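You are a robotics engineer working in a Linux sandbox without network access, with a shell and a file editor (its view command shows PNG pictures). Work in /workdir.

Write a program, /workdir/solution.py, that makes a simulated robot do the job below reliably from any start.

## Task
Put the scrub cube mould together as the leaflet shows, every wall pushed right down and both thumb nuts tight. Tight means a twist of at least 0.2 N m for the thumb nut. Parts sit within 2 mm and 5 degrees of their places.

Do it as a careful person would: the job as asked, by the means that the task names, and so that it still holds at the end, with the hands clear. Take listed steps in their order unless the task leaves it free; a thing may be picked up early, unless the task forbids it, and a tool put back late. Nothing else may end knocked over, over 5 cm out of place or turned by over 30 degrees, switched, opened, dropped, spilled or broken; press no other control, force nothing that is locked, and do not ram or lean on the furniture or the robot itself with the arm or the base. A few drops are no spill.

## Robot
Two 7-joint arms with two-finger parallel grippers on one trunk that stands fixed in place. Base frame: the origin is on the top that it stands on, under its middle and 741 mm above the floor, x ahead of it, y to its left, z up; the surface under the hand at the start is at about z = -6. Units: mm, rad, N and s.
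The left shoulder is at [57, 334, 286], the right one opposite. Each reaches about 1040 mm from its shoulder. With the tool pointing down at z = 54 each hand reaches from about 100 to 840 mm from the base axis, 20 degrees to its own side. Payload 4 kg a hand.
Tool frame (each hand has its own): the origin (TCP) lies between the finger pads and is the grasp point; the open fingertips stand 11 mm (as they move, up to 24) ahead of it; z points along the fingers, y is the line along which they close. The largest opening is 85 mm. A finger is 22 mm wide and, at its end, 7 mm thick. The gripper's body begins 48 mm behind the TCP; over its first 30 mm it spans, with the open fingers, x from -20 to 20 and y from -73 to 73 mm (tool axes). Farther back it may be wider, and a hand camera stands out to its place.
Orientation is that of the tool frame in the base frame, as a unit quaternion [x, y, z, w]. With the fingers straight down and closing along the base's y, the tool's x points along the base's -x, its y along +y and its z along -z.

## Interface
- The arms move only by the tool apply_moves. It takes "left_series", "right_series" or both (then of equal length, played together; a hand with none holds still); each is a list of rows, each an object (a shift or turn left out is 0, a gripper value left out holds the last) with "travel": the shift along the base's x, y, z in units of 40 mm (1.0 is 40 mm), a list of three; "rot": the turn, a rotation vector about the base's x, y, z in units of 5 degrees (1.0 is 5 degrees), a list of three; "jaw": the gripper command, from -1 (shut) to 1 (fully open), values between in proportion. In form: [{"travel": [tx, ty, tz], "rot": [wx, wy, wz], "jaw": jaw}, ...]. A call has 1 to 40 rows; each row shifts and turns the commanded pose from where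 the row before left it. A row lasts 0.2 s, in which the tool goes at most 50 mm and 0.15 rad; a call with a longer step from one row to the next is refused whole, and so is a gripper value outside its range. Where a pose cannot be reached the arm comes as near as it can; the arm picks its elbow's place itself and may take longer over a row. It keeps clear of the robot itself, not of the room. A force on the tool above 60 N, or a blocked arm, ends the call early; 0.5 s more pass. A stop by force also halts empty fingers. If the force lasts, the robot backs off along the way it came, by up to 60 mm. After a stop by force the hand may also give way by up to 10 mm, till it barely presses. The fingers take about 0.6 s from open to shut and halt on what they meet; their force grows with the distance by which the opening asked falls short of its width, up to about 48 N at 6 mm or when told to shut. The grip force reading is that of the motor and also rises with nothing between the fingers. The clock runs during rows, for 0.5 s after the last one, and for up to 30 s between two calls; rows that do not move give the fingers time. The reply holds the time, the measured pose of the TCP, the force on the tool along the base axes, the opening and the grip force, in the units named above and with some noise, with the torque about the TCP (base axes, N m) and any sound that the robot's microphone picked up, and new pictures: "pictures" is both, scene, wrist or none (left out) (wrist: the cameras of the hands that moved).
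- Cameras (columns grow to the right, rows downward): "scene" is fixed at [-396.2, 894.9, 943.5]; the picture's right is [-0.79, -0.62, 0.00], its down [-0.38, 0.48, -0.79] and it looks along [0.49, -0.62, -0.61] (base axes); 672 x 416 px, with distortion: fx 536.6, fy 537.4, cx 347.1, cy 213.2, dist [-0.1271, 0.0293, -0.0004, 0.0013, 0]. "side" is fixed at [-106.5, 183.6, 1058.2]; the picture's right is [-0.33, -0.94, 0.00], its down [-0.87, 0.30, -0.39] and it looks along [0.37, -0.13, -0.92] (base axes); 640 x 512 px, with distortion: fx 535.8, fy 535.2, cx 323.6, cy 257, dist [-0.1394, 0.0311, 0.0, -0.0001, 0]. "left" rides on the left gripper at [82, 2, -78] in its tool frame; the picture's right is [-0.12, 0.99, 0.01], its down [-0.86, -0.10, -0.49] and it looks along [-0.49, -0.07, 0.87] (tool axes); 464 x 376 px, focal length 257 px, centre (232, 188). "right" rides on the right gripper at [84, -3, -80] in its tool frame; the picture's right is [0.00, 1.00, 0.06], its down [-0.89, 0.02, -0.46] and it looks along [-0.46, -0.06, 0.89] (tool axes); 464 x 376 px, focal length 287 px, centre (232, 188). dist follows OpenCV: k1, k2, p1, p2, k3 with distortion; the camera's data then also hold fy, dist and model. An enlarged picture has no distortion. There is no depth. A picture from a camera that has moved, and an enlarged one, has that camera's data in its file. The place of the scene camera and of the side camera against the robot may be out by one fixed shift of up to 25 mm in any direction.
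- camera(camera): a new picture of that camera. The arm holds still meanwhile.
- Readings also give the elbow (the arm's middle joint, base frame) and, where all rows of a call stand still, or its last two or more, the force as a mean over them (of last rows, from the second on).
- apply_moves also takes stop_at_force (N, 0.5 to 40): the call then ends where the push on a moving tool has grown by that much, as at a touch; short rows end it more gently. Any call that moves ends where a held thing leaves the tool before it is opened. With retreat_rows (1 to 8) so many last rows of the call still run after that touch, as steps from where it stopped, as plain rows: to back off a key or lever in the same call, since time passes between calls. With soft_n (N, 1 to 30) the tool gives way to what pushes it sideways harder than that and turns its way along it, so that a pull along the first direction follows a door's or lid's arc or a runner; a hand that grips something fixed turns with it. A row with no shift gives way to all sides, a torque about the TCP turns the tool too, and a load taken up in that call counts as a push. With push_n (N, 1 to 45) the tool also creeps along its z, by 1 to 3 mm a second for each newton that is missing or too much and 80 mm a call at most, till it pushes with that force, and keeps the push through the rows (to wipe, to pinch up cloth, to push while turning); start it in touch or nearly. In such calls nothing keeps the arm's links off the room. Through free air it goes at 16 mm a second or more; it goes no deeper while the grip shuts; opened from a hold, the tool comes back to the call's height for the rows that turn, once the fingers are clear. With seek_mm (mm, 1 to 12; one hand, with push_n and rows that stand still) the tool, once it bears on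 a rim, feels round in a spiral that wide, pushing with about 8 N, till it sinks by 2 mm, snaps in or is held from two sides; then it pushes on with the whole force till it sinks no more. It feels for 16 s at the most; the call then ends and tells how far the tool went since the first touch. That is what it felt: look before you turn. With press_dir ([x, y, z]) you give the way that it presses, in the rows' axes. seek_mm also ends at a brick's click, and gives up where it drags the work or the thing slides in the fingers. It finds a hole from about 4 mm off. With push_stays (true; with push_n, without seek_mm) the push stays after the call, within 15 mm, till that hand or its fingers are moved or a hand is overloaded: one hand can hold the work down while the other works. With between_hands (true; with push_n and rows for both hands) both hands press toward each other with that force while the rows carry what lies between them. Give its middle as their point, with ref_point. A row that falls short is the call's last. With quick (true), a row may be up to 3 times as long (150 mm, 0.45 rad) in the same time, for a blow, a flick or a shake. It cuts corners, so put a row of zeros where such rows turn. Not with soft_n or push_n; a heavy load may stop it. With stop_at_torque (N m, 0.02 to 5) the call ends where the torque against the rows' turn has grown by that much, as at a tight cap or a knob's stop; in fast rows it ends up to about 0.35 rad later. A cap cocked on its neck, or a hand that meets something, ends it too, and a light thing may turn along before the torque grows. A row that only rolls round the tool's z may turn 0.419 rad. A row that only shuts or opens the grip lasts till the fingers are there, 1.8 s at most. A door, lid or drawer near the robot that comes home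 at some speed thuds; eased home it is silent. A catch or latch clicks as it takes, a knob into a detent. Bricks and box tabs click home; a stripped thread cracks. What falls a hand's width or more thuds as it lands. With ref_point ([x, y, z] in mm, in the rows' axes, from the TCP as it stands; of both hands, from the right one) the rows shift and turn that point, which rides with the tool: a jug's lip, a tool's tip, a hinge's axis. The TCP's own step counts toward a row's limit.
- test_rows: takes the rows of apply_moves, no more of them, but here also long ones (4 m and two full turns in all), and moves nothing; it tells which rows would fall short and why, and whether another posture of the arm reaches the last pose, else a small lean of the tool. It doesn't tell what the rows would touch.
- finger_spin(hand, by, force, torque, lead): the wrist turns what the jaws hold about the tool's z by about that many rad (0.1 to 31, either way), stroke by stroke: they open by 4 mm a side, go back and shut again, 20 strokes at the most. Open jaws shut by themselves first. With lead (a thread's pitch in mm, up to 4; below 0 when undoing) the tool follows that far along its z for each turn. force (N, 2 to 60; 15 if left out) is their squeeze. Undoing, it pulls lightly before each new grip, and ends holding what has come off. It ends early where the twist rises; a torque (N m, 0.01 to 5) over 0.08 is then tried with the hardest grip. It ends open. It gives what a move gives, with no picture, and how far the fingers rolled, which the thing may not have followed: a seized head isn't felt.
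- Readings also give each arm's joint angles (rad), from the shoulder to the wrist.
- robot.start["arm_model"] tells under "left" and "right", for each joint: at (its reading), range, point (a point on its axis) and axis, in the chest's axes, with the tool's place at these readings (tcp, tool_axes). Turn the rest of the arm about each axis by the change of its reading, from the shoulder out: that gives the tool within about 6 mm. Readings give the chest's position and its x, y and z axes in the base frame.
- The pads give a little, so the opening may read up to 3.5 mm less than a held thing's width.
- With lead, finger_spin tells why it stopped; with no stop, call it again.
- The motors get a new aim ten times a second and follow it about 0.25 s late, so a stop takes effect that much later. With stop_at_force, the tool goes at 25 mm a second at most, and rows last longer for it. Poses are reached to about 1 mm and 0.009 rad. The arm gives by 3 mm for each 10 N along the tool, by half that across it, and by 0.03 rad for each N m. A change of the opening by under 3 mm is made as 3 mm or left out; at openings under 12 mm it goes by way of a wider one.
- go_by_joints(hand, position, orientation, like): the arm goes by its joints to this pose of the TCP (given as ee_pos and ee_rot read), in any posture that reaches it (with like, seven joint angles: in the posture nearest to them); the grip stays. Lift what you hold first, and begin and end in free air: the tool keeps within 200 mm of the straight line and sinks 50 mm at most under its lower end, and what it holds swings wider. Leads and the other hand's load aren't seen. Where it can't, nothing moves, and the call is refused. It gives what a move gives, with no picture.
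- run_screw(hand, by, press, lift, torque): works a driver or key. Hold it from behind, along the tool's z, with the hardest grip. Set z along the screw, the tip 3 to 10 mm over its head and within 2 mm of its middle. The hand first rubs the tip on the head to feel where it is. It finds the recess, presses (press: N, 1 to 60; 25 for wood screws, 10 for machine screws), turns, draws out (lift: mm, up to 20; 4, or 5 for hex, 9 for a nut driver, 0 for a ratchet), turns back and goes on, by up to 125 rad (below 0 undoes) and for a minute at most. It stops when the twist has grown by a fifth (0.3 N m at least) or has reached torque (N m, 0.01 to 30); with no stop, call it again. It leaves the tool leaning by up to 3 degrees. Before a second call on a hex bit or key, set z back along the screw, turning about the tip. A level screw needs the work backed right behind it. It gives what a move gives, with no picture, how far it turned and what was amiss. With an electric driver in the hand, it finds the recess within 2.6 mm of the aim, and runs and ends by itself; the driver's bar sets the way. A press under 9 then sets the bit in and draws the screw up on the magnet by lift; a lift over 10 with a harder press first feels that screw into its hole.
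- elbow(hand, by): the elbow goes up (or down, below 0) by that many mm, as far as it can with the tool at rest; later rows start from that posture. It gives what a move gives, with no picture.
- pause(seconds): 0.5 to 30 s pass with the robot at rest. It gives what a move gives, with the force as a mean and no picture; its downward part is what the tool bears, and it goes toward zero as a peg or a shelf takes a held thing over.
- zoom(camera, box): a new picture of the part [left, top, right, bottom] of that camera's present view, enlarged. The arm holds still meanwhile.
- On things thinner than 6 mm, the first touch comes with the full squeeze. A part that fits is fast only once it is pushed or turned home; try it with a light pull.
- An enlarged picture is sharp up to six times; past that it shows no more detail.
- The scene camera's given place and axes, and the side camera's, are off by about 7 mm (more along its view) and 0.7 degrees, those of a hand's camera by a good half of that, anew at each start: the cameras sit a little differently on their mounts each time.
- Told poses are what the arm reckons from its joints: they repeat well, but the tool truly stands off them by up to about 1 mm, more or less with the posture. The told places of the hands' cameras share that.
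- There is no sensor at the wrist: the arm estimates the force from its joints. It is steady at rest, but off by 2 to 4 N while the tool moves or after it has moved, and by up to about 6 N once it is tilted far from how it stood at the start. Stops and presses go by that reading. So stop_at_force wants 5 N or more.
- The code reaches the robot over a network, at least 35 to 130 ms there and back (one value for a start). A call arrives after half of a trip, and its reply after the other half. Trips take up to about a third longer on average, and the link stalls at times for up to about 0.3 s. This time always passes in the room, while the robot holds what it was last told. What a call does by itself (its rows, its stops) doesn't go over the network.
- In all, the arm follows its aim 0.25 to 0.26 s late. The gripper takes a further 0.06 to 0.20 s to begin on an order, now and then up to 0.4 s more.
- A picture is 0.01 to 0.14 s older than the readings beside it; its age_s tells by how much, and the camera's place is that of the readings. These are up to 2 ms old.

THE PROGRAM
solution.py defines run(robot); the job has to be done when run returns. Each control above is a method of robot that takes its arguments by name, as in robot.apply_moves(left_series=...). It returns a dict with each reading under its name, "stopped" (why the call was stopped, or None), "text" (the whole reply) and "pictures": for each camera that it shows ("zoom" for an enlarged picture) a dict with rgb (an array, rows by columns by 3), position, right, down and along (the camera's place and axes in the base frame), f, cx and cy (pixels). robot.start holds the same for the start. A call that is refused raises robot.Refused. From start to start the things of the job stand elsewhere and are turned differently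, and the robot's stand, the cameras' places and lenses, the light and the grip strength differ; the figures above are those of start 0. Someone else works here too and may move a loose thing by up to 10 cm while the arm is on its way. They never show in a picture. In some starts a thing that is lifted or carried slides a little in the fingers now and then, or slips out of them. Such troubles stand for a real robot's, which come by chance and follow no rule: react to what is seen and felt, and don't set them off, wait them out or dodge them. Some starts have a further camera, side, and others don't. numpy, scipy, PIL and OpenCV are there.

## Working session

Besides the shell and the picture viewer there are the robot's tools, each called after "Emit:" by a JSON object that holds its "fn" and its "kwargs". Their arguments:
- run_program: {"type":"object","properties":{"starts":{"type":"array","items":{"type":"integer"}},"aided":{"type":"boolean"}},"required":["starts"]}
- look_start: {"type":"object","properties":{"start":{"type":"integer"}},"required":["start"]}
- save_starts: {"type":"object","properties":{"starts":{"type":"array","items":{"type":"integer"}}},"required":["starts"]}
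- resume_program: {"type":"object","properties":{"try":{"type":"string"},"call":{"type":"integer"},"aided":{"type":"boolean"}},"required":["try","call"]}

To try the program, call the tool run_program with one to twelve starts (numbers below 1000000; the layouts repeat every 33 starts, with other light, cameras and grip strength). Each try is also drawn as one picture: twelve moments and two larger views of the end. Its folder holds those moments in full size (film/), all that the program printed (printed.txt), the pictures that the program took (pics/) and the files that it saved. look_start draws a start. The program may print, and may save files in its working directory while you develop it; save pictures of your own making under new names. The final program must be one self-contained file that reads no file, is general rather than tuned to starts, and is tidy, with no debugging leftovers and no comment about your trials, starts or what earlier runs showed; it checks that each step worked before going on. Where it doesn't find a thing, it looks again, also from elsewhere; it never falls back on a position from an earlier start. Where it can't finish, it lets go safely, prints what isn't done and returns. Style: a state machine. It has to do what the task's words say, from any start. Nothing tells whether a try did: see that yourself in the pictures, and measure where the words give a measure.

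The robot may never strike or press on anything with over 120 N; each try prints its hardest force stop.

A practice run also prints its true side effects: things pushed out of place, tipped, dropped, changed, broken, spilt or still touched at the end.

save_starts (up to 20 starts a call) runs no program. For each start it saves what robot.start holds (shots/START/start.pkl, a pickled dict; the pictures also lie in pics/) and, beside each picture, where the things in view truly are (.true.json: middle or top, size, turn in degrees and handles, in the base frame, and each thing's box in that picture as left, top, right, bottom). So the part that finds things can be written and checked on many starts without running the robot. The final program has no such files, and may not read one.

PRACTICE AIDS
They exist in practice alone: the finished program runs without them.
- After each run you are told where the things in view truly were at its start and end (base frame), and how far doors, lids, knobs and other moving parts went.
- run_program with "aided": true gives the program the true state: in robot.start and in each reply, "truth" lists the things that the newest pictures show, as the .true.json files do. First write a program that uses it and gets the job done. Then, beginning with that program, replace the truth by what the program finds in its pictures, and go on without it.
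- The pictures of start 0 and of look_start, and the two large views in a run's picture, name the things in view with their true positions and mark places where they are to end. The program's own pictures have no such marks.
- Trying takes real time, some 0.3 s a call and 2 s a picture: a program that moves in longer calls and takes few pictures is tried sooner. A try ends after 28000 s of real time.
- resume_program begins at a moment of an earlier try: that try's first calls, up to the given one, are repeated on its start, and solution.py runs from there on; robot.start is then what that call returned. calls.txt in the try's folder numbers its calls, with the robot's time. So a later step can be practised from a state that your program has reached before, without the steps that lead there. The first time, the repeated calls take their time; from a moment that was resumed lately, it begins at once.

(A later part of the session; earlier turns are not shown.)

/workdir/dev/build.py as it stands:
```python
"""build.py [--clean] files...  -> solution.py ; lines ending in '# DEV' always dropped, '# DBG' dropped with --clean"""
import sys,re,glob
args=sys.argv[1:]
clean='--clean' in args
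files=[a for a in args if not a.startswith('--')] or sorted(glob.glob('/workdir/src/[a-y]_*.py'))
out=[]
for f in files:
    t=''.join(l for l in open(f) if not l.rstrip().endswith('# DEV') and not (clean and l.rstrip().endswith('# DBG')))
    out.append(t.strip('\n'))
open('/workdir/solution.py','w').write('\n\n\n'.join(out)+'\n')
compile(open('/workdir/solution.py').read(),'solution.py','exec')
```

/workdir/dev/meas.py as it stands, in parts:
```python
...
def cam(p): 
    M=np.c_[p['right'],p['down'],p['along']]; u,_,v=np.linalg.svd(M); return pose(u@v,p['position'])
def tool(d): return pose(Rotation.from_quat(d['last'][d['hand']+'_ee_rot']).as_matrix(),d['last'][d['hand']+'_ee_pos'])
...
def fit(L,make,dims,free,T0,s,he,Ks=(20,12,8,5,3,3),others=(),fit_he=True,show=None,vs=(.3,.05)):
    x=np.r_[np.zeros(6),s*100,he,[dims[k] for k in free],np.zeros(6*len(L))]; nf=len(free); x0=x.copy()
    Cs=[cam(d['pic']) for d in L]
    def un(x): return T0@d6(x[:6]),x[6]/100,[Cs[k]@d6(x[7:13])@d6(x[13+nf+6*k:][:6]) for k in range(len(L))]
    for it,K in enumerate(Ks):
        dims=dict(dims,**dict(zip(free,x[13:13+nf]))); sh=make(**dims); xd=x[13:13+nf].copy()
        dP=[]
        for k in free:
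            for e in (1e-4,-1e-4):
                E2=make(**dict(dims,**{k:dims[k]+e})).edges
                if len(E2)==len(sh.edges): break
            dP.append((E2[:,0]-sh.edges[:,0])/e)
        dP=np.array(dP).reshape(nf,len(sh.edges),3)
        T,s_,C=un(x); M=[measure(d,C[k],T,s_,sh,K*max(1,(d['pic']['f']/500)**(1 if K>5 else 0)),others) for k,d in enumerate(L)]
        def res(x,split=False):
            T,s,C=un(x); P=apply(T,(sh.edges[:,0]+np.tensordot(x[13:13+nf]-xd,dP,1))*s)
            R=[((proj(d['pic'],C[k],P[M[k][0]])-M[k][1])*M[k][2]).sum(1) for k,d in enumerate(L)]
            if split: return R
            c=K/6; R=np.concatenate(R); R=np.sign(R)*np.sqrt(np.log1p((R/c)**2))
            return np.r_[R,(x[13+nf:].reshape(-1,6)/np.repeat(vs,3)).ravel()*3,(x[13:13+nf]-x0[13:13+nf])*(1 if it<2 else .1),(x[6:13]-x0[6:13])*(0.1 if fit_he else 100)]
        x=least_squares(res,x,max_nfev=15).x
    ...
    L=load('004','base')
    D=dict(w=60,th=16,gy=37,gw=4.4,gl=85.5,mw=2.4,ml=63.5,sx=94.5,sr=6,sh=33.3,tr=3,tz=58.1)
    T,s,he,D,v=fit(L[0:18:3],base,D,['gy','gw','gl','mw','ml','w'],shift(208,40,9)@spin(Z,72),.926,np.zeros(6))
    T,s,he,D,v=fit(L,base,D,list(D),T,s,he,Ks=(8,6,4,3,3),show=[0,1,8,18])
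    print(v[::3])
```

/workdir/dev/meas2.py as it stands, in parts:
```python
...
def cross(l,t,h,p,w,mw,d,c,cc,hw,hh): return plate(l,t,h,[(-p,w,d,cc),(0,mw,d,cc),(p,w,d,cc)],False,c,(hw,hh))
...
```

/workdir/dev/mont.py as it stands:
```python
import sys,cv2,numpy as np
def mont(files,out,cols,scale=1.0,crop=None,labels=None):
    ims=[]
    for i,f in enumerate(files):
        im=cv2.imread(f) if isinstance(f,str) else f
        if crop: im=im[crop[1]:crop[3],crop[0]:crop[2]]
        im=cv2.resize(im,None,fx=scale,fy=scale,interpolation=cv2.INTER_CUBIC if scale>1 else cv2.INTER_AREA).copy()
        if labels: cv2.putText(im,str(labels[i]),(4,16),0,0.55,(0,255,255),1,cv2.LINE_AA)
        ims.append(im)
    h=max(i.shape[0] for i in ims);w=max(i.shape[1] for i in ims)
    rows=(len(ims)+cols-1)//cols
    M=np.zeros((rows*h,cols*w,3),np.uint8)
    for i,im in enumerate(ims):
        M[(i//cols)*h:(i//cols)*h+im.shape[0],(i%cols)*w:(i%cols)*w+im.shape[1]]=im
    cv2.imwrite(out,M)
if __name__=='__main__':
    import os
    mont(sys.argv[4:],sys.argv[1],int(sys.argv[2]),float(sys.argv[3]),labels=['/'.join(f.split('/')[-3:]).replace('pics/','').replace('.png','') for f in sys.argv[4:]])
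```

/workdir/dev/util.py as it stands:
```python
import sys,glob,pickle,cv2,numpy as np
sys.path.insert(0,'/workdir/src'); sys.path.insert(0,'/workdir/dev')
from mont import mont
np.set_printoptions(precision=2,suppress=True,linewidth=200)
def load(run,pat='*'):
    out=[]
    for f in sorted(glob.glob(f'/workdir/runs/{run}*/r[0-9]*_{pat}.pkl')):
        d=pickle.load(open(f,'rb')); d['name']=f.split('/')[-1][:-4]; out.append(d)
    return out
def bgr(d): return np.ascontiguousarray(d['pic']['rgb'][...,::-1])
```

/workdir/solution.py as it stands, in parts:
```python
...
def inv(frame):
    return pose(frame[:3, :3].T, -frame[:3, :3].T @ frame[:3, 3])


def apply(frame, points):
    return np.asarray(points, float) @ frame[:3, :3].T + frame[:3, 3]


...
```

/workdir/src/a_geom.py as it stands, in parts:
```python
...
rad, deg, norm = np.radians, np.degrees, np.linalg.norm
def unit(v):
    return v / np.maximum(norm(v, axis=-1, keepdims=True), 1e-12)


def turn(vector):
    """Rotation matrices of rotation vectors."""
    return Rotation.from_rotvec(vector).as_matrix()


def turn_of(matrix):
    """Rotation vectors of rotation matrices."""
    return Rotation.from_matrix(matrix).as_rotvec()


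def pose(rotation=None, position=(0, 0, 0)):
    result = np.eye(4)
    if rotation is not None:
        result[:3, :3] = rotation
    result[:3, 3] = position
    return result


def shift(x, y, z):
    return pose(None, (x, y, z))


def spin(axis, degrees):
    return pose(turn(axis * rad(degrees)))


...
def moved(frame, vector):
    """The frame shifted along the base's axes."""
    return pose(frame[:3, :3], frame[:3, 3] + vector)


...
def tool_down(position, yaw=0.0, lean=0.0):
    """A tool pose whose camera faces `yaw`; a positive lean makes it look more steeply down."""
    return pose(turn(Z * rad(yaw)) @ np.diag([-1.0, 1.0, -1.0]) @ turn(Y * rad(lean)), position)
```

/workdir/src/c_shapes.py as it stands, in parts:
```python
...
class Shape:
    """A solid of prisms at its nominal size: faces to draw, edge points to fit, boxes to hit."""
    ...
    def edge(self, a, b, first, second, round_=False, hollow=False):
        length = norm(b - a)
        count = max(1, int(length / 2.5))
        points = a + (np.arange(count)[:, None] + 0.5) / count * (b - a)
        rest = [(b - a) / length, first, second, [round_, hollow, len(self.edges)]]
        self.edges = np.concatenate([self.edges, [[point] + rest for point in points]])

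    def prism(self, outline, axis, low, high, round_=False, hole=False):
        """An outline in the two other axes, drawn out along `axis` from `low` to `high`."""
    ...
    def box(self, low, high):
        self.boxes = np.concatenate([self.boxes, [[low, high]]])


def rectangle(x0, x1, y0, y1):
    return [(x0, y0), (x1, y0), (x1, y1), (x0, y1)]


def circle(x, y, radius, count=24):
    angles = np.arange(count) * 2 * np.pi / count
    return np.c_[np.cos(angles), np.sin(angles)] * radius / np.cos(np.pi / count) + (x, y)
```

```bash
cd /workdir/dev; python3 - <<'E'
t=open('meas.py').read()
t=t.replace("dims=dict(dims,**dict(zip(free,x[13:13+nf]))); sh=make(**dims)\n    print","dims=dict(dims,**dict(zip(free,x[13:13+nf])))\n    print")
t=t.replace("(x[6:13]-x0[6:13])*(0.1 if fit_he else 100)]","(x[7:13]-x0[7:13])*(0.1 if fit_he else 100),(x[6]-92.53)*1000]")
t=t.replace("th=16,","th=18,").replace("sx=94.5,sr=6,sh=33.3,tr=3,tz=58.1","sx=94,sr=6,sh=32.1,tr=3,tz=56.05").replace("shift(208,40,9)","shift(208,40,10.5)").replace("Ks=(8,6,4,3,3)","Ks=(12,8,6,4,3,3)")
open('meas.py','w').write(t)
E
python3 meas.py; cp /tmp/m.png /tmp/mb.png; sed -i 's/p=32.5/p=33/g;s/ex=69/ex=68/' meas2.py; python3 meas2.py
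```

```text
pose [207.42  39.08   8.38] [-0.13  0.17 72.78] s 0.9253 he [ 1.26 -2.3  -4.01  0.76 -0.28 -0.41]
{'gy': 37.01, 'gw': 4.41, 'gl': 85.35, 'mw': 2.34, 'ml': 63.29, 'w': 60.02}
mad [0.12 0.06 0.08 0.05 0.11 0.06] views sd [0.12 0.03 0.06 0.   0.01 0.01]
pose [207.44  39.13  12.34] [-0.12  0.14 72.29] s 0.9253 he [ 1.76 -0.31 -7.59  0.92 -0.64  0.35]
{'w': 59.97, 'th': 0.01, 'gy': 37.01, 'gw': 4.41, 'gl': 85.35, 'mw': 2.34, 'ml': 63.29, 'sx': 94.0, 'sr': 5.96, 'sh': 31.98, 'tr': 2.96, 'tz': 52.51}
mad [0.1  0.12 0.12 0.06 0.11 0.13 0.06 0.06 0.13 0.06 0.09 0.11 0.06 0.1  0.08 0.09 0.14 0.12 0.1 ] views sd [0.11 0.09 0.1  0.01 0.01 0.01]
[[ 0.15 -0.01 -0.09 -0.01  0.02 -0.02]
 [-0.16  0.01 -0.03 -0.   -0.01  0.  ]
 [ 0.19 -0.01 -0.01  0.    0.01  0.01]
 [-0.01 -0.08  0.09  0.01 -0.    0.  ]
 [-0.01  0.01 -0.04  0.   -0.    0.01]
 [-0.01  0.05  0.09 -0.   -0.01  0.  ]
 [-0.13 -0.31  0.37  0.04 -0.01 -0.01]]
pose [410.55 424.72   0.29] [-0.15 -0.03 87.22] s 0.9253 he [ 0.12  3.61  8.34 -0.07 -0.08  0.34]
{'p': 33.19, 'ex': 68.17}
mad [0.22 0.16 0.25 0.23 0.22 0.52] views sd [0.12 0.08 0.07 0.   0.01 0.  ]
pose [410.59 424.75   0.64] [-0.16 -0.1  87.21] s 0.9253 he [ 0.11  3.59  8.37 -0.07 -0.07  0.4 ]
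{'t': 4.0, 'h': 47.71, 'p': 33.18, 'w': 2.35, 'd': 20.46, 'ex': 68.21, 'ew': 4.49, 'ed': 20.32, 'c': 1.62, 'cc': 1.78}
mad [0.19 0.15 0.27 0.25 0.16 0.41] views sd [0.1  0.08 0.06 0.   0.01 0.  ]
pose [314.44 427.23   0.3 ] [-0.02  0.07 84.93] s 0.9253 he [ 0.11  3.59  8.37 -0.07 -0.07  0.39]
{'l': 63.12, 't': 2.07, 'h': 47.74, 'p': 33.21, 'w': 2.45, 'd': 20.22, 'c': 1.63, 'cc': 1.74}
mad [0.26 0.21 0.16] views sd [0.18 0.11 0.05 0.   0.01 0.  ]
pose [ 230.26 -134.15    0.33] [  0.09   0.09 168.4 ] s 0.9253 he [ 0.11  3.6   8.37 -0.07 -0.07  0.4 ]
{'l': 53.2, 't': 2.08, 'h': 39.74, 'p': 37.18, 'w': 4.55, 'mw': 2.51, 'd': 20.37, 'c': 1.8, 'cc': 1.73, 'hw': 16.45, 'hh': 55.79}
mad [0.17 0.16 0.15] views sd [0.06 0.07 0.07 0.   0.   0.  ]
pose [ 215.17 -243.31    0.1 ] [  0.06   0.28 173.08] s 0.9253 he [ 0.12  3.59  8.37 -0.07 -0.06  0.39]
{'l': 53.02, 't': 4.04, 'p': 37.22, 'w': 4.44, 'd': 20.31, 'c': 1.57, 'tw': 16.1, 'tl': 38.2, 'tz': 32.27, 'hy': 26.15, 'hr': 3.55}
mad [0.27 0.21 0.18 0.14] views sd [0.04 0.11 0.05 0.   0.   0.  ]
```

```bash
cd /workdir/dev; python3 - <<'E'
from meas import *
L=load('004','base')
D=dict(w=60,th=20.1,gy=37,gw=4.4,gl=85.4,mw=2.35,ml=63.3,sx=94,sr=6,sh=32,tr=3,tz=54.2)
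T,s,he,D,v=fit(L,base,D,['th','tz','tr','sh'],shift(207.4,39.1,12.3)@spin(Z,72.29),.9253,np.array([ 1.76, -0.31, -7.59,  0.92, -0.64,  0.35]),Ks=(3,3,3),show=[1,18])
import shutil; shutil.copy('/tmp/m.png','/tmp/mb.png')
mont(['/tmp/mb.png','/tmp/m2.png','/tmp/m3.png'],'/tmp/mp.png',1,.9)
E
```

```text
pose [207.43  39.14  12.31] [-0.13  0.15 72.3 ] s 0.9253 he [ 1.72 -0.38 -7.63  0.9  -0.63  0.33]
{'th': 19.7, 'tz': 52.56, 'tr': 2.96, 'sh': 31.95}
mad [0.11 0.16 0.16 0.06 0.21 0.17 0.08 0.2  0.19 0.05 0.16 0.16 0.08 0.17 0.16 0.07 0.22 0.19 0.19] views sd [0.12 0.09 0.12 0.01 0.01 0.01]
```

View /tmp/mp.png

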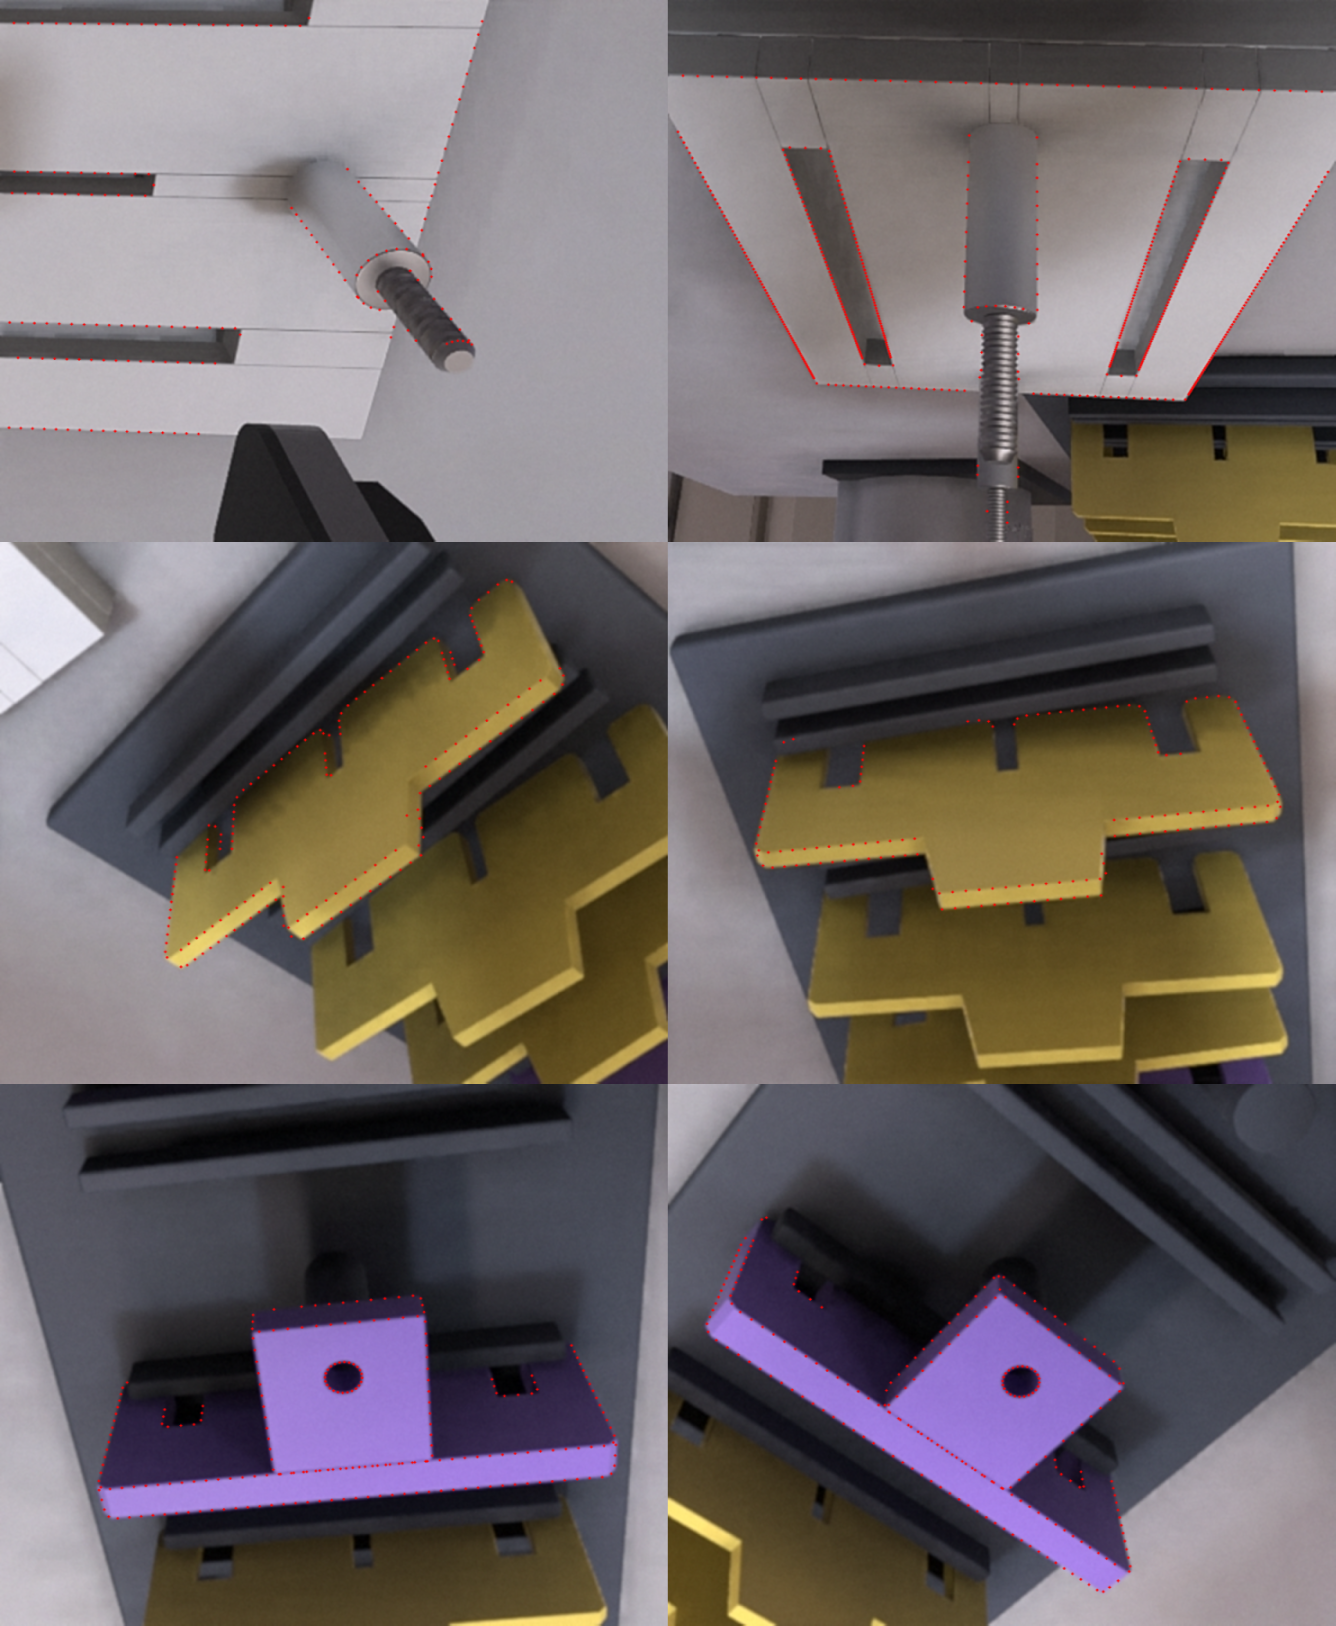

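```bash
cd /workdir
cd dev; cat > leaf.py <<'E'
from meas import *
import json
def truth(s):
    th={}
    for f in glob.glob(f'/workdir/shots/{s}/pics/*.true.json'):
        for t in json.load(open(f))['things']:
            if 'size' in t: th[(t['name'],tuple(t['centre']))]=t
    return list(th.values())
def projd(p,P):
    v=apply(inv(cam(p)),P); x=v[:,:2]/v[:,2:]; r=(x*x).sum(1,keepdims=True); k=p.get('dist',[0,0])
    return x*(1+k[0]*r+k[1]*r*r)*p['f']+[p['cx'],p['cy']]
if __name__=='__main__':
  ims=[];S=list(range(35))+[66]
  for s in S:
    p=pickle.load(open(f'../shots/{s}/start.pkl','rb'))['pictures']['side']
    t=[t for t in truth(s) if t['name']=='mould leaflet'][0]
    T=shift(*t['centre'][:2],t['foot_top_z'][0])@spin(Z,t['yaw'])@shift(0,-96,0)@spin(X,62)
    u,v=np.meshgrid(np.arange(-230,230,1.5),np.arange(320,-20,-1.5))
    g=projd(p,apply(T,np.c_[u.ravel(),v.ravel(),0*u.ravel()])).reshape(*u.shape,2).astype(np.float32)
    ims.append(cv2.remap(p['rgb'][...,::-1].copy(),g[...,0],g[...,1],cv2.INTER_CUBIC))
  mont(ims,'/tmp/m.png',6,1,labels=S)
E
python3 leaf.py
```

```text
(no output)
```

View /tmp/m.png

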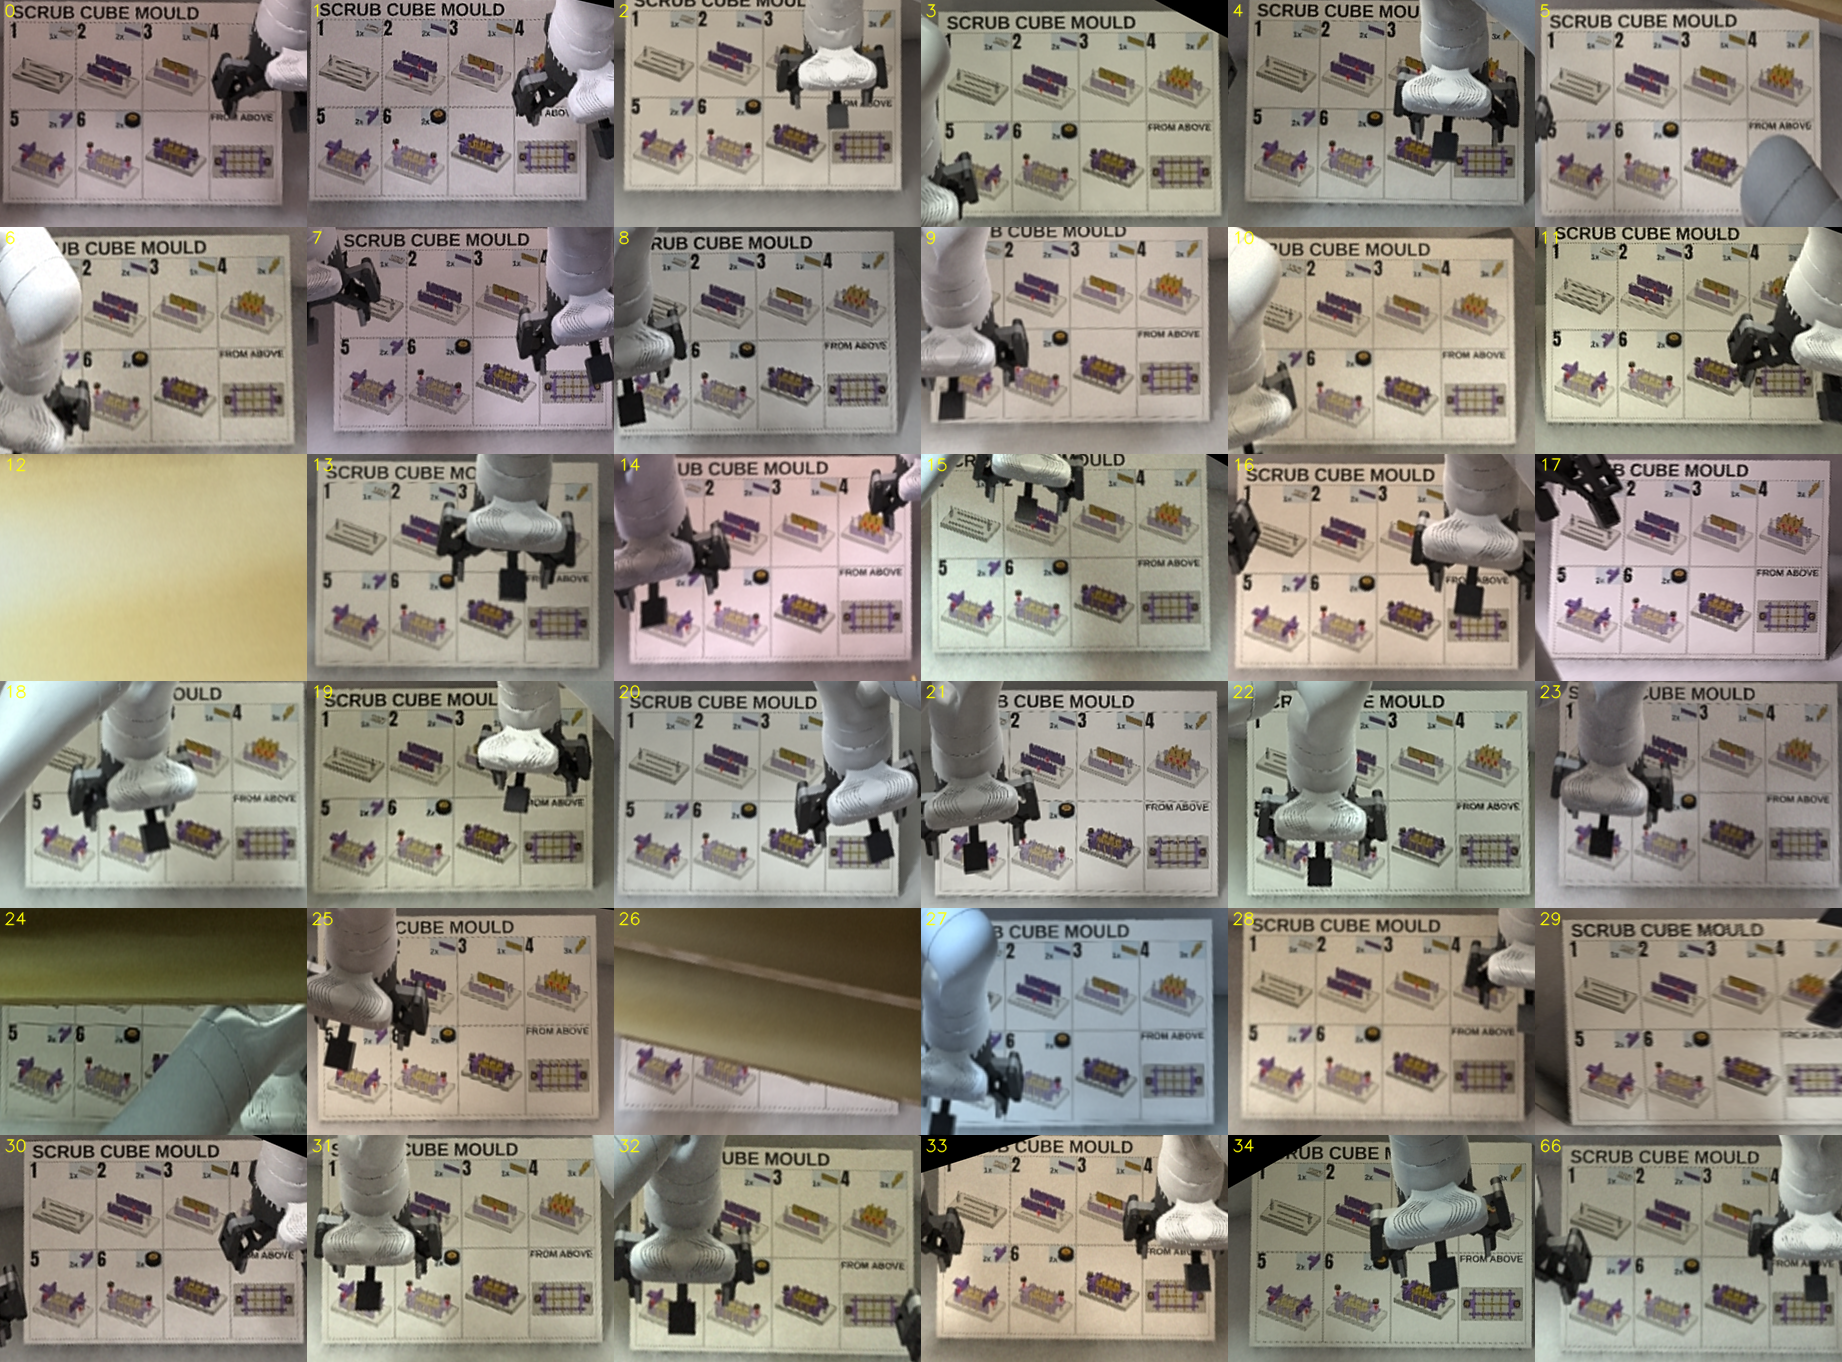

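```bash
cd /workdir
cat >> src/a_geom.py <<'E'


def place(frames, boxes):
    """Boxes, given by two corners, set into frames. Each becomes five rows: axes, middle, half sizes."""
    frames, boxes = np.asarray(frames), np.asarray(boxes, float)
    axes = np.swapaxes(frames[..., :3, :3], -1, -2)
    result = np.zeros(frames.shape[:-2] + (len(boxes), 5, 3))
    result[..., :3, :] = axes[..., None, :, :]
    result[..., 3, :] = boxes.mean(1) @ axes + frames[..., None, :3, 3]
    result[..., 4, :] = np.abs(boxes[:, 1] - boxes[:, 0]) / 2
    return result


def joined(box_sets):
    return np.concatenate([np.zeros((0, 5, 3))] + list(box_sets))


def clearance(movers, obstacles, enough=30.0):
    """For each moving box, its distance from the nearest obstacle, up to `enough`."""
    flat = movers.reshape(-1, 5, 3)
    result = np.full(len(flat), float(enough))
    extents = [np.einsum("nij,ni->nj", np.abs(b[:, :3]), b[:, 4]) for b in (flat, obstacles)]
    apart = np.abs(flat[:, None, 3] - obstacles[:, 3]) - extents[0][:, None] - extents[1]
    i, j = np.nonzero((apart < enough).all(2))
    a, b = flat[i], obstacles[j]
    crossed = unit(np.cross(a[:, :3, None], b[:, None, :3]).reshape(-1, 9, 3) + 1e-9)
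    axes = np.concatenate([a[:, :3], b[:, :3], crossed], 1)
    spans = np.concatenate([(a[:, 3] - b[:, 3])[:, None], a[:, :3] * a[:, 4, :, None], b[:, :3] * b[:, 4, :, None]], 1)
    lengths = np.abs(axes @ spans.transpose(0, 2, 1))
    np.minimum.at(result, i, (lengths[..., 0] - lengths[..., 1:].sum(2)).max(1))
    return result.reshape(movers.shape[:-2])


def hidden(points, eye, boxes):
    """Which points a box hides from the eye."""
    start = np.einsum("bij,bj->bi", boxes[:, :3], eye - boxes[:, 3])
    ray = ((points - eye) @ boxes[:, :3].reshape(-1, 3).T).reshape(len(points), len(boxes), 3) + 1e-9
    middle, half = -start / ray, (boxes[:, 4] - 0.1) / np.abs(ray)
    enter, leave = (middle - half).max(2), (middle + half).min(2)
    return ((enter < leave) & (enter > 0) & (enter < 1)).any(1)
E
cat >> src/c_shapes.py <<'E'


WIDE, NARROW = 4.4, 2.4     # half widths of the slots for walls and for dividers
WALL_Y, CELL_X, END_X, STUD_X = 37.0, 33.0, 68.0, 94.0
GROOVE_DEPTH, NOTCH_DEPTH, CHAMFER = 8.0, 20.4, 1.6
BASE_HEIGHT, RIM, SLEEVE_TOP, STUD_TOP = 20.0, 40.0, 32.0, 54.0
BOARD_HEIGHT = 8.0
NUT_RADIUS, NUT_HEIGHT, COLLAR = 13.5, 16.0, 5.0


def make_base():
    shape = Shape("base", "white")
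    shape.prism(rectangle(-115, 115, -60, 60), 2, -BASE_HEIGHT, 0)
    shape.box((-115, -60, -BASE_HEIGHT), (115, 60, 0))
    for y, width, length in ((-WALL_Y, WIDE, 85.4), (0, NARROW, 63.4), (WALL_Y, WIDE, 85.4)):
        shape.prism(rectangle(-length, length, y - width, y + width), 2, -GROOVE_DEPTH, 0, hole=True)
    for x in (-STUD_X, STUD_X):
        shape.prism(circle(x, 0, 6), 2, 0, SLEEVE_TOP, round_=True)
        shape.box((x - 5, -5, 0), (x + 5, 5, SLEEVE_TOP))
        shape.box((x - 3, -3, 0), (x + 3, 3, STUD_TOP))
    shape.edges = shape.edges[shape.edges[:, 2, 2] > 0.5]
    return shape


def make_plate(kind, colour, size, notches, from_top, handle=0.0):
    """A notched plate: x along it, y through it, z up from the middle of its lower edge."""
    shape, c = Shape(kind, colour), CHAMFER
    end, face, height = size[0] / 2, size[1] / 2, size[2]
    outline = [(-end, c), (c - end, 0)]
    for x, half in notches:
        outline += [(x - half - c, 0), (x - half, c), (x - half, NOTCH_DEPTH),
                    (x + half, NOTCH_DEPTH), (x + half, c), (x + half + c, 0)]
    outline += [(end - c, 0), (end, c), (end, height - c), (end - c, height)]
    if handle:
        outline += [(handle, height), (handle, height + handle), (-handle, height + handle), (-handle, height)]
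        shape.box((-handle, -face, height - c), (handle, face, height + handle))
    outline = np.array(outline + [(c - end, height), (-end, height - c)])
    shape.box((c / 2 - end, -face, NOTCH_DEPTH), (end - c / 2, face, height - c / 2))
    teeth = [c / 2 - end] + [x + side * half for x, half in notches for side in (-1, 1)] + [end - c / 2]
    for a, b in zip(teeth[::2], teeth[1::2]):
        shape.box((a, -face, c), (b, face, NOTCH_DEPTH + c))
    if from_top:
        outline[:, 1] = height - outline[:, 1]
        shape.boxes[:, :, 2] = height - shape.boxes[:, ::-1, 2]
    shape.prism(outline, 1, -face, face)
    return shape


def make_end_wall():
    shape = make_plate("end wall", "purple", (106, 8, RIM), [(-WALL_Y, WIDE), (WALL_Y, WIDE)], False)
    shape.prism(rectangle(-16, 16, 4, 38), 2, SLEEVE_TOP, RIM)
    shape.prism(circle(0, STUD_X - END_X, 3.5, 12), 2, SLEEVE_TOP, RIM, hole=True)
    shape.box((-16, 0, SLEEVE_TOP), (16, 38, RIM))
    x, y, z = shape.edges[:, 0].T
    shape.edges = shape.edges[~((np.abs(x) < 16.1) & np.isclose(y, 4) & (z > SLEEVE_TOP - 0.1))]
    return shape


def make_nut():
    shape = Shape("thumb nut", "black")
    shape.prism(circle(0, 0, NUT_RADIUS, 32), 2, COLLAR, NUT_HEIGHT, round_=True)
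    shape.prism(circle(0, 0, 7), 2, 0, NUT_HEIGHT, round_=True)
    shape.prism(circle(0, 0, 3, 12), 2, 0, NUT_HEIGHT, hole=True)
    for a, b in ((12.4, 5.2), (9.5, 9.5), (5.2, 12.4)):
        shape.box((-a, -b, COLLAR), (a, b, NUT_HEIGHT))
    shape.box((-5, -5, 0), (5, 5, NUT_HEIGHT))
    return shape


CELL_NOTCHES = [(-CELL_X, NARROW), (0, NARROW), (CELL_X, NARROW)]
BASE = make_base()
SIDE = make_plate("side wall", "purple", (170, 8, 48), [(-END_X, WIDE)] + CELL_NOTCHES + [(END_X, WIDE)], True)
LONG = make_plate("long divider", "yellow", (126, 4, 48), CELL_NOTCHES, True)
CROSS = make_plate("cross divider", "yellow", (106, 4, RIM), [(-WALL_Y, WIDE), (0, NARROW), (WALL_Y, WIDE)], False, 16)
END = make_end_wall()
NUT = make_nut()


class Thing:
    """A shape at its place and size."""

    def __init__(self, shape, frame, size):
        self.shape, self.frame, self.size = shape, frame, size

    def at(self, points):
        """Base-frame places of nominal points of the shape."""
        return apply(self.frame, np.asarray(points, float) * self.size)

    def boxes(self):
        return place(self.frame, self.shape.boxes * self.size)

    def points(self):
        return self.at(self.shape.edges[:, 0])

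    def middle(self):
        corners = self.shape.boxes.reshape(-1, 3)
        return self.at((corners.min(0) + corners.max(0)) / 2)


def tip_of(opening):
    """How far the fingertips stand ahead of the TCP: they swing on links."""
    return np.sqrt(57.5 ** 2 - (opening / 2 - 5.7) ** 2) - 33.2


def finger_boxes(opening):
    """The gripper's moving parts in the tool frame, the two pads first."""
    pad, tip = opening / 2, tip_of(opening)
    steps = [(11, 0, 7.5, 0, 38), (11, 0, 14, 19, 38), (14, 1, 22, 31, 45), (20, 1, 32, 39, 58)]
    boxes = [[(-x, side * (pad + inner), tip - back), (x, side * (pad + outer), tip - front)]
             for x, inner, outer, front, back in steps for side in (-1, 1)]
    knuckle = max(62, pad + 32)
    return np.array(boxes + [[(-20, -knuckle, -95), (20, knuckle, -44)]])
E
cat > src/d_vision.py <<'E'
from c_shapes import *  # DEV


# ---------------------------------------------------------------- pictures

def told_frame(picture):
    axes = Rotation.from_matrix(np.c_[picture["right"], picture["down"], picture["along"]])
    return pose(axes.as_matrix(), picture["position"])


def sample(image, pixels, outside=None, method=cv2.INTER_LINEAR):
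    """The image's values at an array of pixel places."""
    flat = np.clip(pixels.reshape(-1, 2), -9999, 9999).astype(np.float32)
    grid = np.concatenate([flat, np.zeros((1024 - len(flat) % 1024, 2), np.float32)]).reshape(-1, 1024, 2)
    border = cv2.BORDER_REPLICATE if outside is None else cv2.BORDER_CONSTANT
    values = cv2.remap(image, grid, None, method, borderMode=border, borderValue=[outside or 0] * 4)
    return values.reshape((-1,) + image.shape[2:])[:len(flat)].reshape(pixels.shape[:-1] + image.shape[2:])


class Camera:
    """A hand's camera: where it is told to sit, and what calibration adds to that."""

    def __init__(self, picture, tool):
        self.mount = inv(tool) @ told_frame(picture)
        self.correction = np.eye(4)
        self.balance = np.ones(3, np.float32)
        self.f, self.centre = picture["f"], np.array([picture["cx"], picture["cy"]])
        self.extent = np.array(picture["rgb"].shape[1::-1])

    def balance_white(self, views):
        """Takes the bright half of the pictures, which is mostly table, as neutral."""
        pixels = np.concatenate([view.image[:220].reshape(-1, 3) for view in views])
        level = pixels.mean(1)
        tint = np.median(pixels[level >= np.median(level)] / level[level >= np.median(level), None], 0)
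        self.balance = (1 / tint).astype(np.float32)

    def pixels(self, tool, points):
        local = apply(inv(tool @ self.mount @ self.correction), points)
        return self.f * local[:, :2] / np.maximum(local[:, 2:], 1) + self.centre

    def window(self, tool, points):
        """The box to enlarge so that it holds the points; None where that is most of the view."""
        pixels = np.clip(self.pixels(tool, points), 0, self.extent)
        share = max(((np.ptp(pixels, axis=0) + 30) / self.extent).max(), 0.2)
        if share > 0.85:
            return None
        half = share * self.extent / 2
        middle = np.clip((pixels.min(0) + pixels.max(0)) / 2, half, self.extent - half)
        return [int(v) for v in np.r_[middle - half, middle + half]]


class View:
    """One picture of a hand's camera."""

    def __init__(self, picture, camera, opening):
        self.camera, self.told = camera, told_frame(picture)
        self.f, self.centre = picture["f"], np.array([picture["cx"], picture["cy"]]) - 0.5
        self.image = cv2.GaussianBlur(np.asarray(picture["rgb"], np.float32), (0, 0), 0.7)
        self.fingers = place(self.told @ inv(camera.mount), finger_boxes(opening))
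        self.fingers[:, 4] += (1.5, 0, 1.5)
        self._masks, self._fields = {}, {}

    @property
    def frame(self):
        return self.told @ self.camera.correction

    @property
    def eye(self):
        return self.frame[:3, 3]

    def project(self, points):
        local = apply(inv(self.frame), points)
        return self.f * local[..., :2] / np.maximum(local[..., 2:], 1) + self.centre

    def grain(self, points):
        """Millimetres to a pixel at the points."""
        return np.maximum(apply(inv(self.frame), points)[..., 2], 20) / self.f

    def rays(self, pixels):
        flat = (pixels - self.centre) / self.f
        return np.concatenate([flat, np.ones_like(flat[..., :1])], -1) @ self.frame[:3, :3].T

    def on_level(self, pixels, z):
        rays = self.rays(pixels)
        return self.eye + rays * (z - self.eye[2]) / np.minimum(rays[..., 2:], -1e-3)

    def slope(self, points, normals):
        """Pixels that the points go along picture normals, for each mm along the base's axes."""
        local = apply(inv(self.frame), points)
        depth = np.maximum(local[..., 2:], 1)
        along = -(normals * local[..., :2]).sum(-1, keepdims=True) / depth
        return self.f / depth * np.concatenate([normals, along], -1) @ self.frame[:3, :3].T

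    def inside(self, pixels, rim=4):
        return ((pixels > rim) & (pixels < self.camera.extent - 1 - rim)).all(-1)

    def sees(self, points, blockers=()):
        return self.inside(self.project(points)) & ~hidden(points, self.eye, joined([self.fingers, *blockers]))

    def mask(self, colour):
        if not self._masks:
            red, green, blue = np.moveaxis(np.log(self.image * self.camera.balance + 10), 2, 0)
            self._masks["purple"] = np.float32((blue - green > 0.24) & (red - green > 0.08))
            self._masks["yellow"] = np.float32((red - blue > 0.45) & (green - blue > 0.3))
        return self._masks[colour]


# ------------------------------------------------------------ edge fitting

class Match:
    """Edge points of a thing, and where a picture shows them within `reach` mm."""

    def __init__(self, thing, view, reach, blockers=()):
        self.thing, self.view = thing, view
        self.span = float(np.clip(reach / view.grain(thing.middle()), 2.5, 30))
        index, pixels, normals, outline = self._visible(blockers)
        offsets, strengths = self._search(pixels, normals, outline) if len(index) else (np.zeros(0),) * 2
        found = strengths > 0.012
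        self.tried = len(index)
        self.model = thing.shape.edges[index[found], 0]
        self.pixels = (pixels + normals * offsets[:, None])[found]
        self.normals, self.weights = normals[found], np.minimum(strengths[found] / 0.05, 1)

    def _visible(self, blockers):
        """The edge points in sight that no other edge crowds, with normals that leave their face."""
        thing, view = self.thing, self.view
        edges, points, axes = thing.shape.edges, thing.points(), thing.frame[:3, :3]
        facing = np.einsum("nij,nj->ni", edges[:, 2:4], (view.eye - points) @ axes) > 0
        outline = facing[:, 0] != facing[:, 1]
        index = np.nonzero(facing.any(1) & (edges[:, 4, 1] == 0) & (outline | (edges[:, 4, 0] == 0)))[0]
        index = index[view.sees(points[index], [thing.boxes(), *blockers])]
        edges, points = edges[index], points[index]
        pixels = view.project(points)
        tangents = unit(view.project(points + 0.1 * edges[:, 1] @ axes.T) - pixels)
        normals = tangents[:, ::-1] * (1, -1)
        seen, other = np.where(facing[index, :1, None], edges[:, 2:4], edges[:, 3:1:-1]).transpose(1, 0, 2)
        leaving = (other - seen * (other * seen).sum(1, keepdims=True)) @ axes.T
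        normals *= np.sign((view.slope(points, normals) * leaving).sum(1, keepdims=True))
        across = np.abs(normals @ pixels.T - (normals * pixels).sum(1, keepdims=True))
        along = np.abs(tangents @ pixels.T - (tangents * pixels).sum(1, keepdims=True))
        i, j = np.nonzero((across < 3.2) & (along < 1.4 / view.grain(points)[:, None]))
        crowding = ((norm(np.cross(edges[j, 0] - edges[i, 0], edges[i, 1]), axis=1) > 1.2)
                    & (np.abs((normals[i] * normals[j]).sum(1)) > 0.8))
        clear = ~np.isin(np.arange(len(index)), i[crowding])
        return index[clear], pixels[clear], normals[clear], outline[index][clear]

    def _search(self, pixels, normals, outline):
        """The best change of colour across each edge point: its offset in pixels and its strength."""
        steps = np.arange(-np.ceil(self.span) - 1, np.ceil(self.span) + 1.1, 0.5)
        lines = pixels[:, None] + normals[:, None] * steps[:, None]
        beside = (normals[:, ::-1] * (1, -1))[:, None]
        profile = np.mean([sample(self.view.image, lines + k * beside, method=cv2.INTER_CUBIC) for k in (-1, 0, 1)], 0)
        change = np.gradient(profile, 0.5, axis=1)
        size = norm(change, axis=2)
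        strength = size / (norm(profile, axis=2) + 60)
        colour, favour = self.thing.shape.colour, 1.0
        if colour == "white":
            strength *= change.sum(2) < 0
        elif colour in ("purple", "yellow"):
            inner, outer = (sample(self.view.mask(colour), lines + k * normals[:, None]) for k in (-2, 3))
            strength *= 0.05 + 0.95 * inner
            favour = 1 - 0.7 * np.where(outline[:, None], outer, 1 - outer)
        peak = (size >= np.roll(size, 1, 1)) & (size > np.roll(size, -1, 1)) & (np.abs(steps) <= self.span)
        best = (peak * np.minimum(strength, 0.08) * favour * np.exp(-(steps / self.span) ** 2)).argmax(1)
        rows = np.arange(len(pixels))
        before, top, after = (size[rows, np.clip(best + k, 0, len(steps) - 1)] for k in (-1, 0, 1))
        between = 0.25 * (before - after) / np.minimum(before - 2 * top + after, -1e-6)
        return steps[best] + np.clip(between, -0.5, 0.5), (peak * strength)[rows, best]

    def misses(self):
        return ((self.view.project(self.thing.at(self.model)) - self.pixels) * self.normals).sum(1)

    def hits(self):
        return int((np.abs(self.misses()) < max(0.8, 0.3 / self.view.grain(self.thing.middle()))).sum())


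def support(matches):
    """The share of the edge points in sight that the pictures bear out."""
    return sum(match.hits() for match in matches) / (sum(match.tried for match in matches) + 3)


class Belief:
    """Where a thing is taken to be, and how surely: in mm and degrees along the axes of `about`."""

    def __init__(self, thing, mm, degrees, about=None):
        self.about = pose(None, thing.middle()) if about is None else about
        self.local = inv(thing.frame) @ self.about
        self.weights = 1 / np.r_[np.broadcast_to(mm, 3), rad(np.broadcast_to(degrees, 3))] ** 2


def solve(matches, beliefs, calibrate=False):
    """Moves things to fit their matches; to calibrate, also the camera on its mount and the size."""
    things, camera = list(beliefs), matches[-1].view.camera
    stations = list(dict.fromkeys(tuple(np.round(m.view.told[:3, 3] / 3)) for m in matches))
    first_station = 6 * len(things) + 7
    drift = np.zeros((len(stations), 3))
    weights = np.concatenate([beliefs[thing].weights for thing in things]
                             + [1 / np.r_[6, 6, 8, rad([1, 1, 1]), 0.1] ** 2 if calibrate else np.full(7, 1e16),
                                np.full(drift.size, 1 / 0.25 ** 2 if len(stations) > 1 else 1e12)])
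    size = things[0].size
    for loosen in (8, 4, 2, 1, 1) if calibrate else (2, 1, 1):
        anchors = [thing.frame @ beliefs[thing].local for thing in things]
        offsets = [inv(beliefs[t].about) @ a for t, a in zip(things, anchors)] + [camera.correction if calibrate else pose()]
        state = np.concatenate([np.r_[o[:3, 3], turn_of(o[:3, :3])] for o in offsets] + [[things[0].size - size], drift.ravel()])
        normal, pull = np.diag(weights), weights * state
        for match in matches:
            view, k = match.view, things.index(match.thing)
            station = stations.index(tuple(np.round(view.told[:3, 3] / 3)))
            points = match.thing.at(match.model)
            slope = view.slope(points, match.normals)
            misses = match.misses() + slope @ drift[station]
            rows = np.zeros((len(points), len(weights)))
            for column, frame, sign in ((6 * k, anchors[k], 1), (6 * len(things), view.frame, -1)):
                moment = np.cross(points - frame[:3, 3], slope)
                rows[:, column:column + 6] = sign * np.c_[slope @ frame[:3, :3], moment @ frame[:3, :3]]
            rows[:, first_station - 1] = (slope * (match.model @ match.thing.frame[:3, :3].T)).sum(1)
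            rows[:, first_station + 3 * station:][:, :3] = slope
            trust = match.weights / (1 + (misses / (0.2 * match.span * loosen)) ** 2) / 0.7 ** 2
            normal += rows.T @ (rows * trust[:, None])
            pull += rows.T @ (trust * misses)
        step = -np.linalg.solve(normal, pull)
        changes = [pose(turn(part[3:]), part[:3]) for part in step[:first_station - 1].reshape(-1, 6)]
        for thing, anchor, change in zip(things, anchors, changes):
            thing.frame = anchor @ change @ inv(beliefs[thing].local)
            thing.size += step[first_station - 1] * calibrate
        if calibrate:
            camera.correction = camera.correction @ changes[-1]
        drift += step[first_station:].reshape(-1, 3)


def fit(thing, views, belief, reaches, blockers=(), calibrate=False):
    """Settles a thing on the pictures' edges, searching ever closer. Returns its support."""
    for reach in reaches:
        matches = [Match(thing, view, reach, blockers) for view in views]
        solve(matches, {thing: belief}, calibrate)
    return support(matches)
E
cd dev; cat >> util.py <<'E'
def overlay(view,things,blockers=(),scale=2,full=False):
    from d_vision import Match
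    im=cv2.resize(np.clip(view.image[...,::-1],0,255).astype(np.uint8),None,fx=scale,fy=scale,interpolation=cv2.INTER_CUBIC)
    def dot(u,c): cv2.circle(im,tuple(np.round(((u+.5)*scale-.5)*16).astype(int).tolist()),int(8*scale),c,-1,cv2.LINE_AA,4)
    for t in things:
        m=Match(t,view,1,blockers)
        for u in m._visible(blockers)[1]: dot(u,(0,0,255))
        for u,e in zip(view.project(t.at(m.model)),m.misses()):
            if abs(e)<max(.8,.3/view.grain(t.middle())): dot(u,(0,255,0))
    return im
E
cat > t1.py <<'E'
from util import *
from d_vision import *
from meas import tool
import time
L=load('004','base'); c=Camera(pickle.load(open('../shots/0/start.pkl','rb'))['pictures']['right'],tool_down([431.1,-159.4,242.3]))
V=[View(d['pic'],c,85) for d in L[::3]]
b=Thing(BASE,shift(208,40,12.5)@spin(Z,72),.926)
t=time.time()
print(fit(b,V,Belief(b,30,[.3,.3,10]),[10,6,3,1.5,1,1],calibrate=True),b.frame[:3,3],b.size,c.correction[:3,3],deg(turn_of(c.correction[:3,:3])),time.time()-t)
for v in V:
    b2=Thing(BASE,moved(b.frame,[2,1,0]),b.size); s=fit(b2,[v],Belief(b2,[10,10,1],[.2,.2,5]),[4,2,1]); print(s,b2.frame[:3,3]-b.frame[:3,3],deg(turn_of(b2.frame[:3,:3]@b.frame[:3,:3].T)))
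E
python3 t1.py
```

```text
0.8846491228070176 [207.47  39.14   6.91] 0.898474574845237 [ 2.37 -2.7   3.27] [ 0.52 -0.33  0.14] 0.41050148010253906
0.9392592592592592 [-0.13 -0.23 -0.07] [ 0.07  0.09 -0.03]
0.9449404761904762 [ 0.15  0.11 -0.1 ] [0.07 0.05 0.02]
0.9434250764525994 [-0.25  0.09 -0.07] [-0.03 -0.07  0.03]
0.930576070901034 [-0.06 -0.06  0.13] [ 0.04 -0.04  0.01]
0.9288888888888889 [-0.01  0.08 -0.11] [-0.02 -0.    0.02]
0.9413533834586466 [-0.02 -0.08  0.01] [-0.04  0.06  0.03]
0.9079646017699115 [ 0.25 -0.01  0.34] [-0.03 -0.04 -0.02]
```

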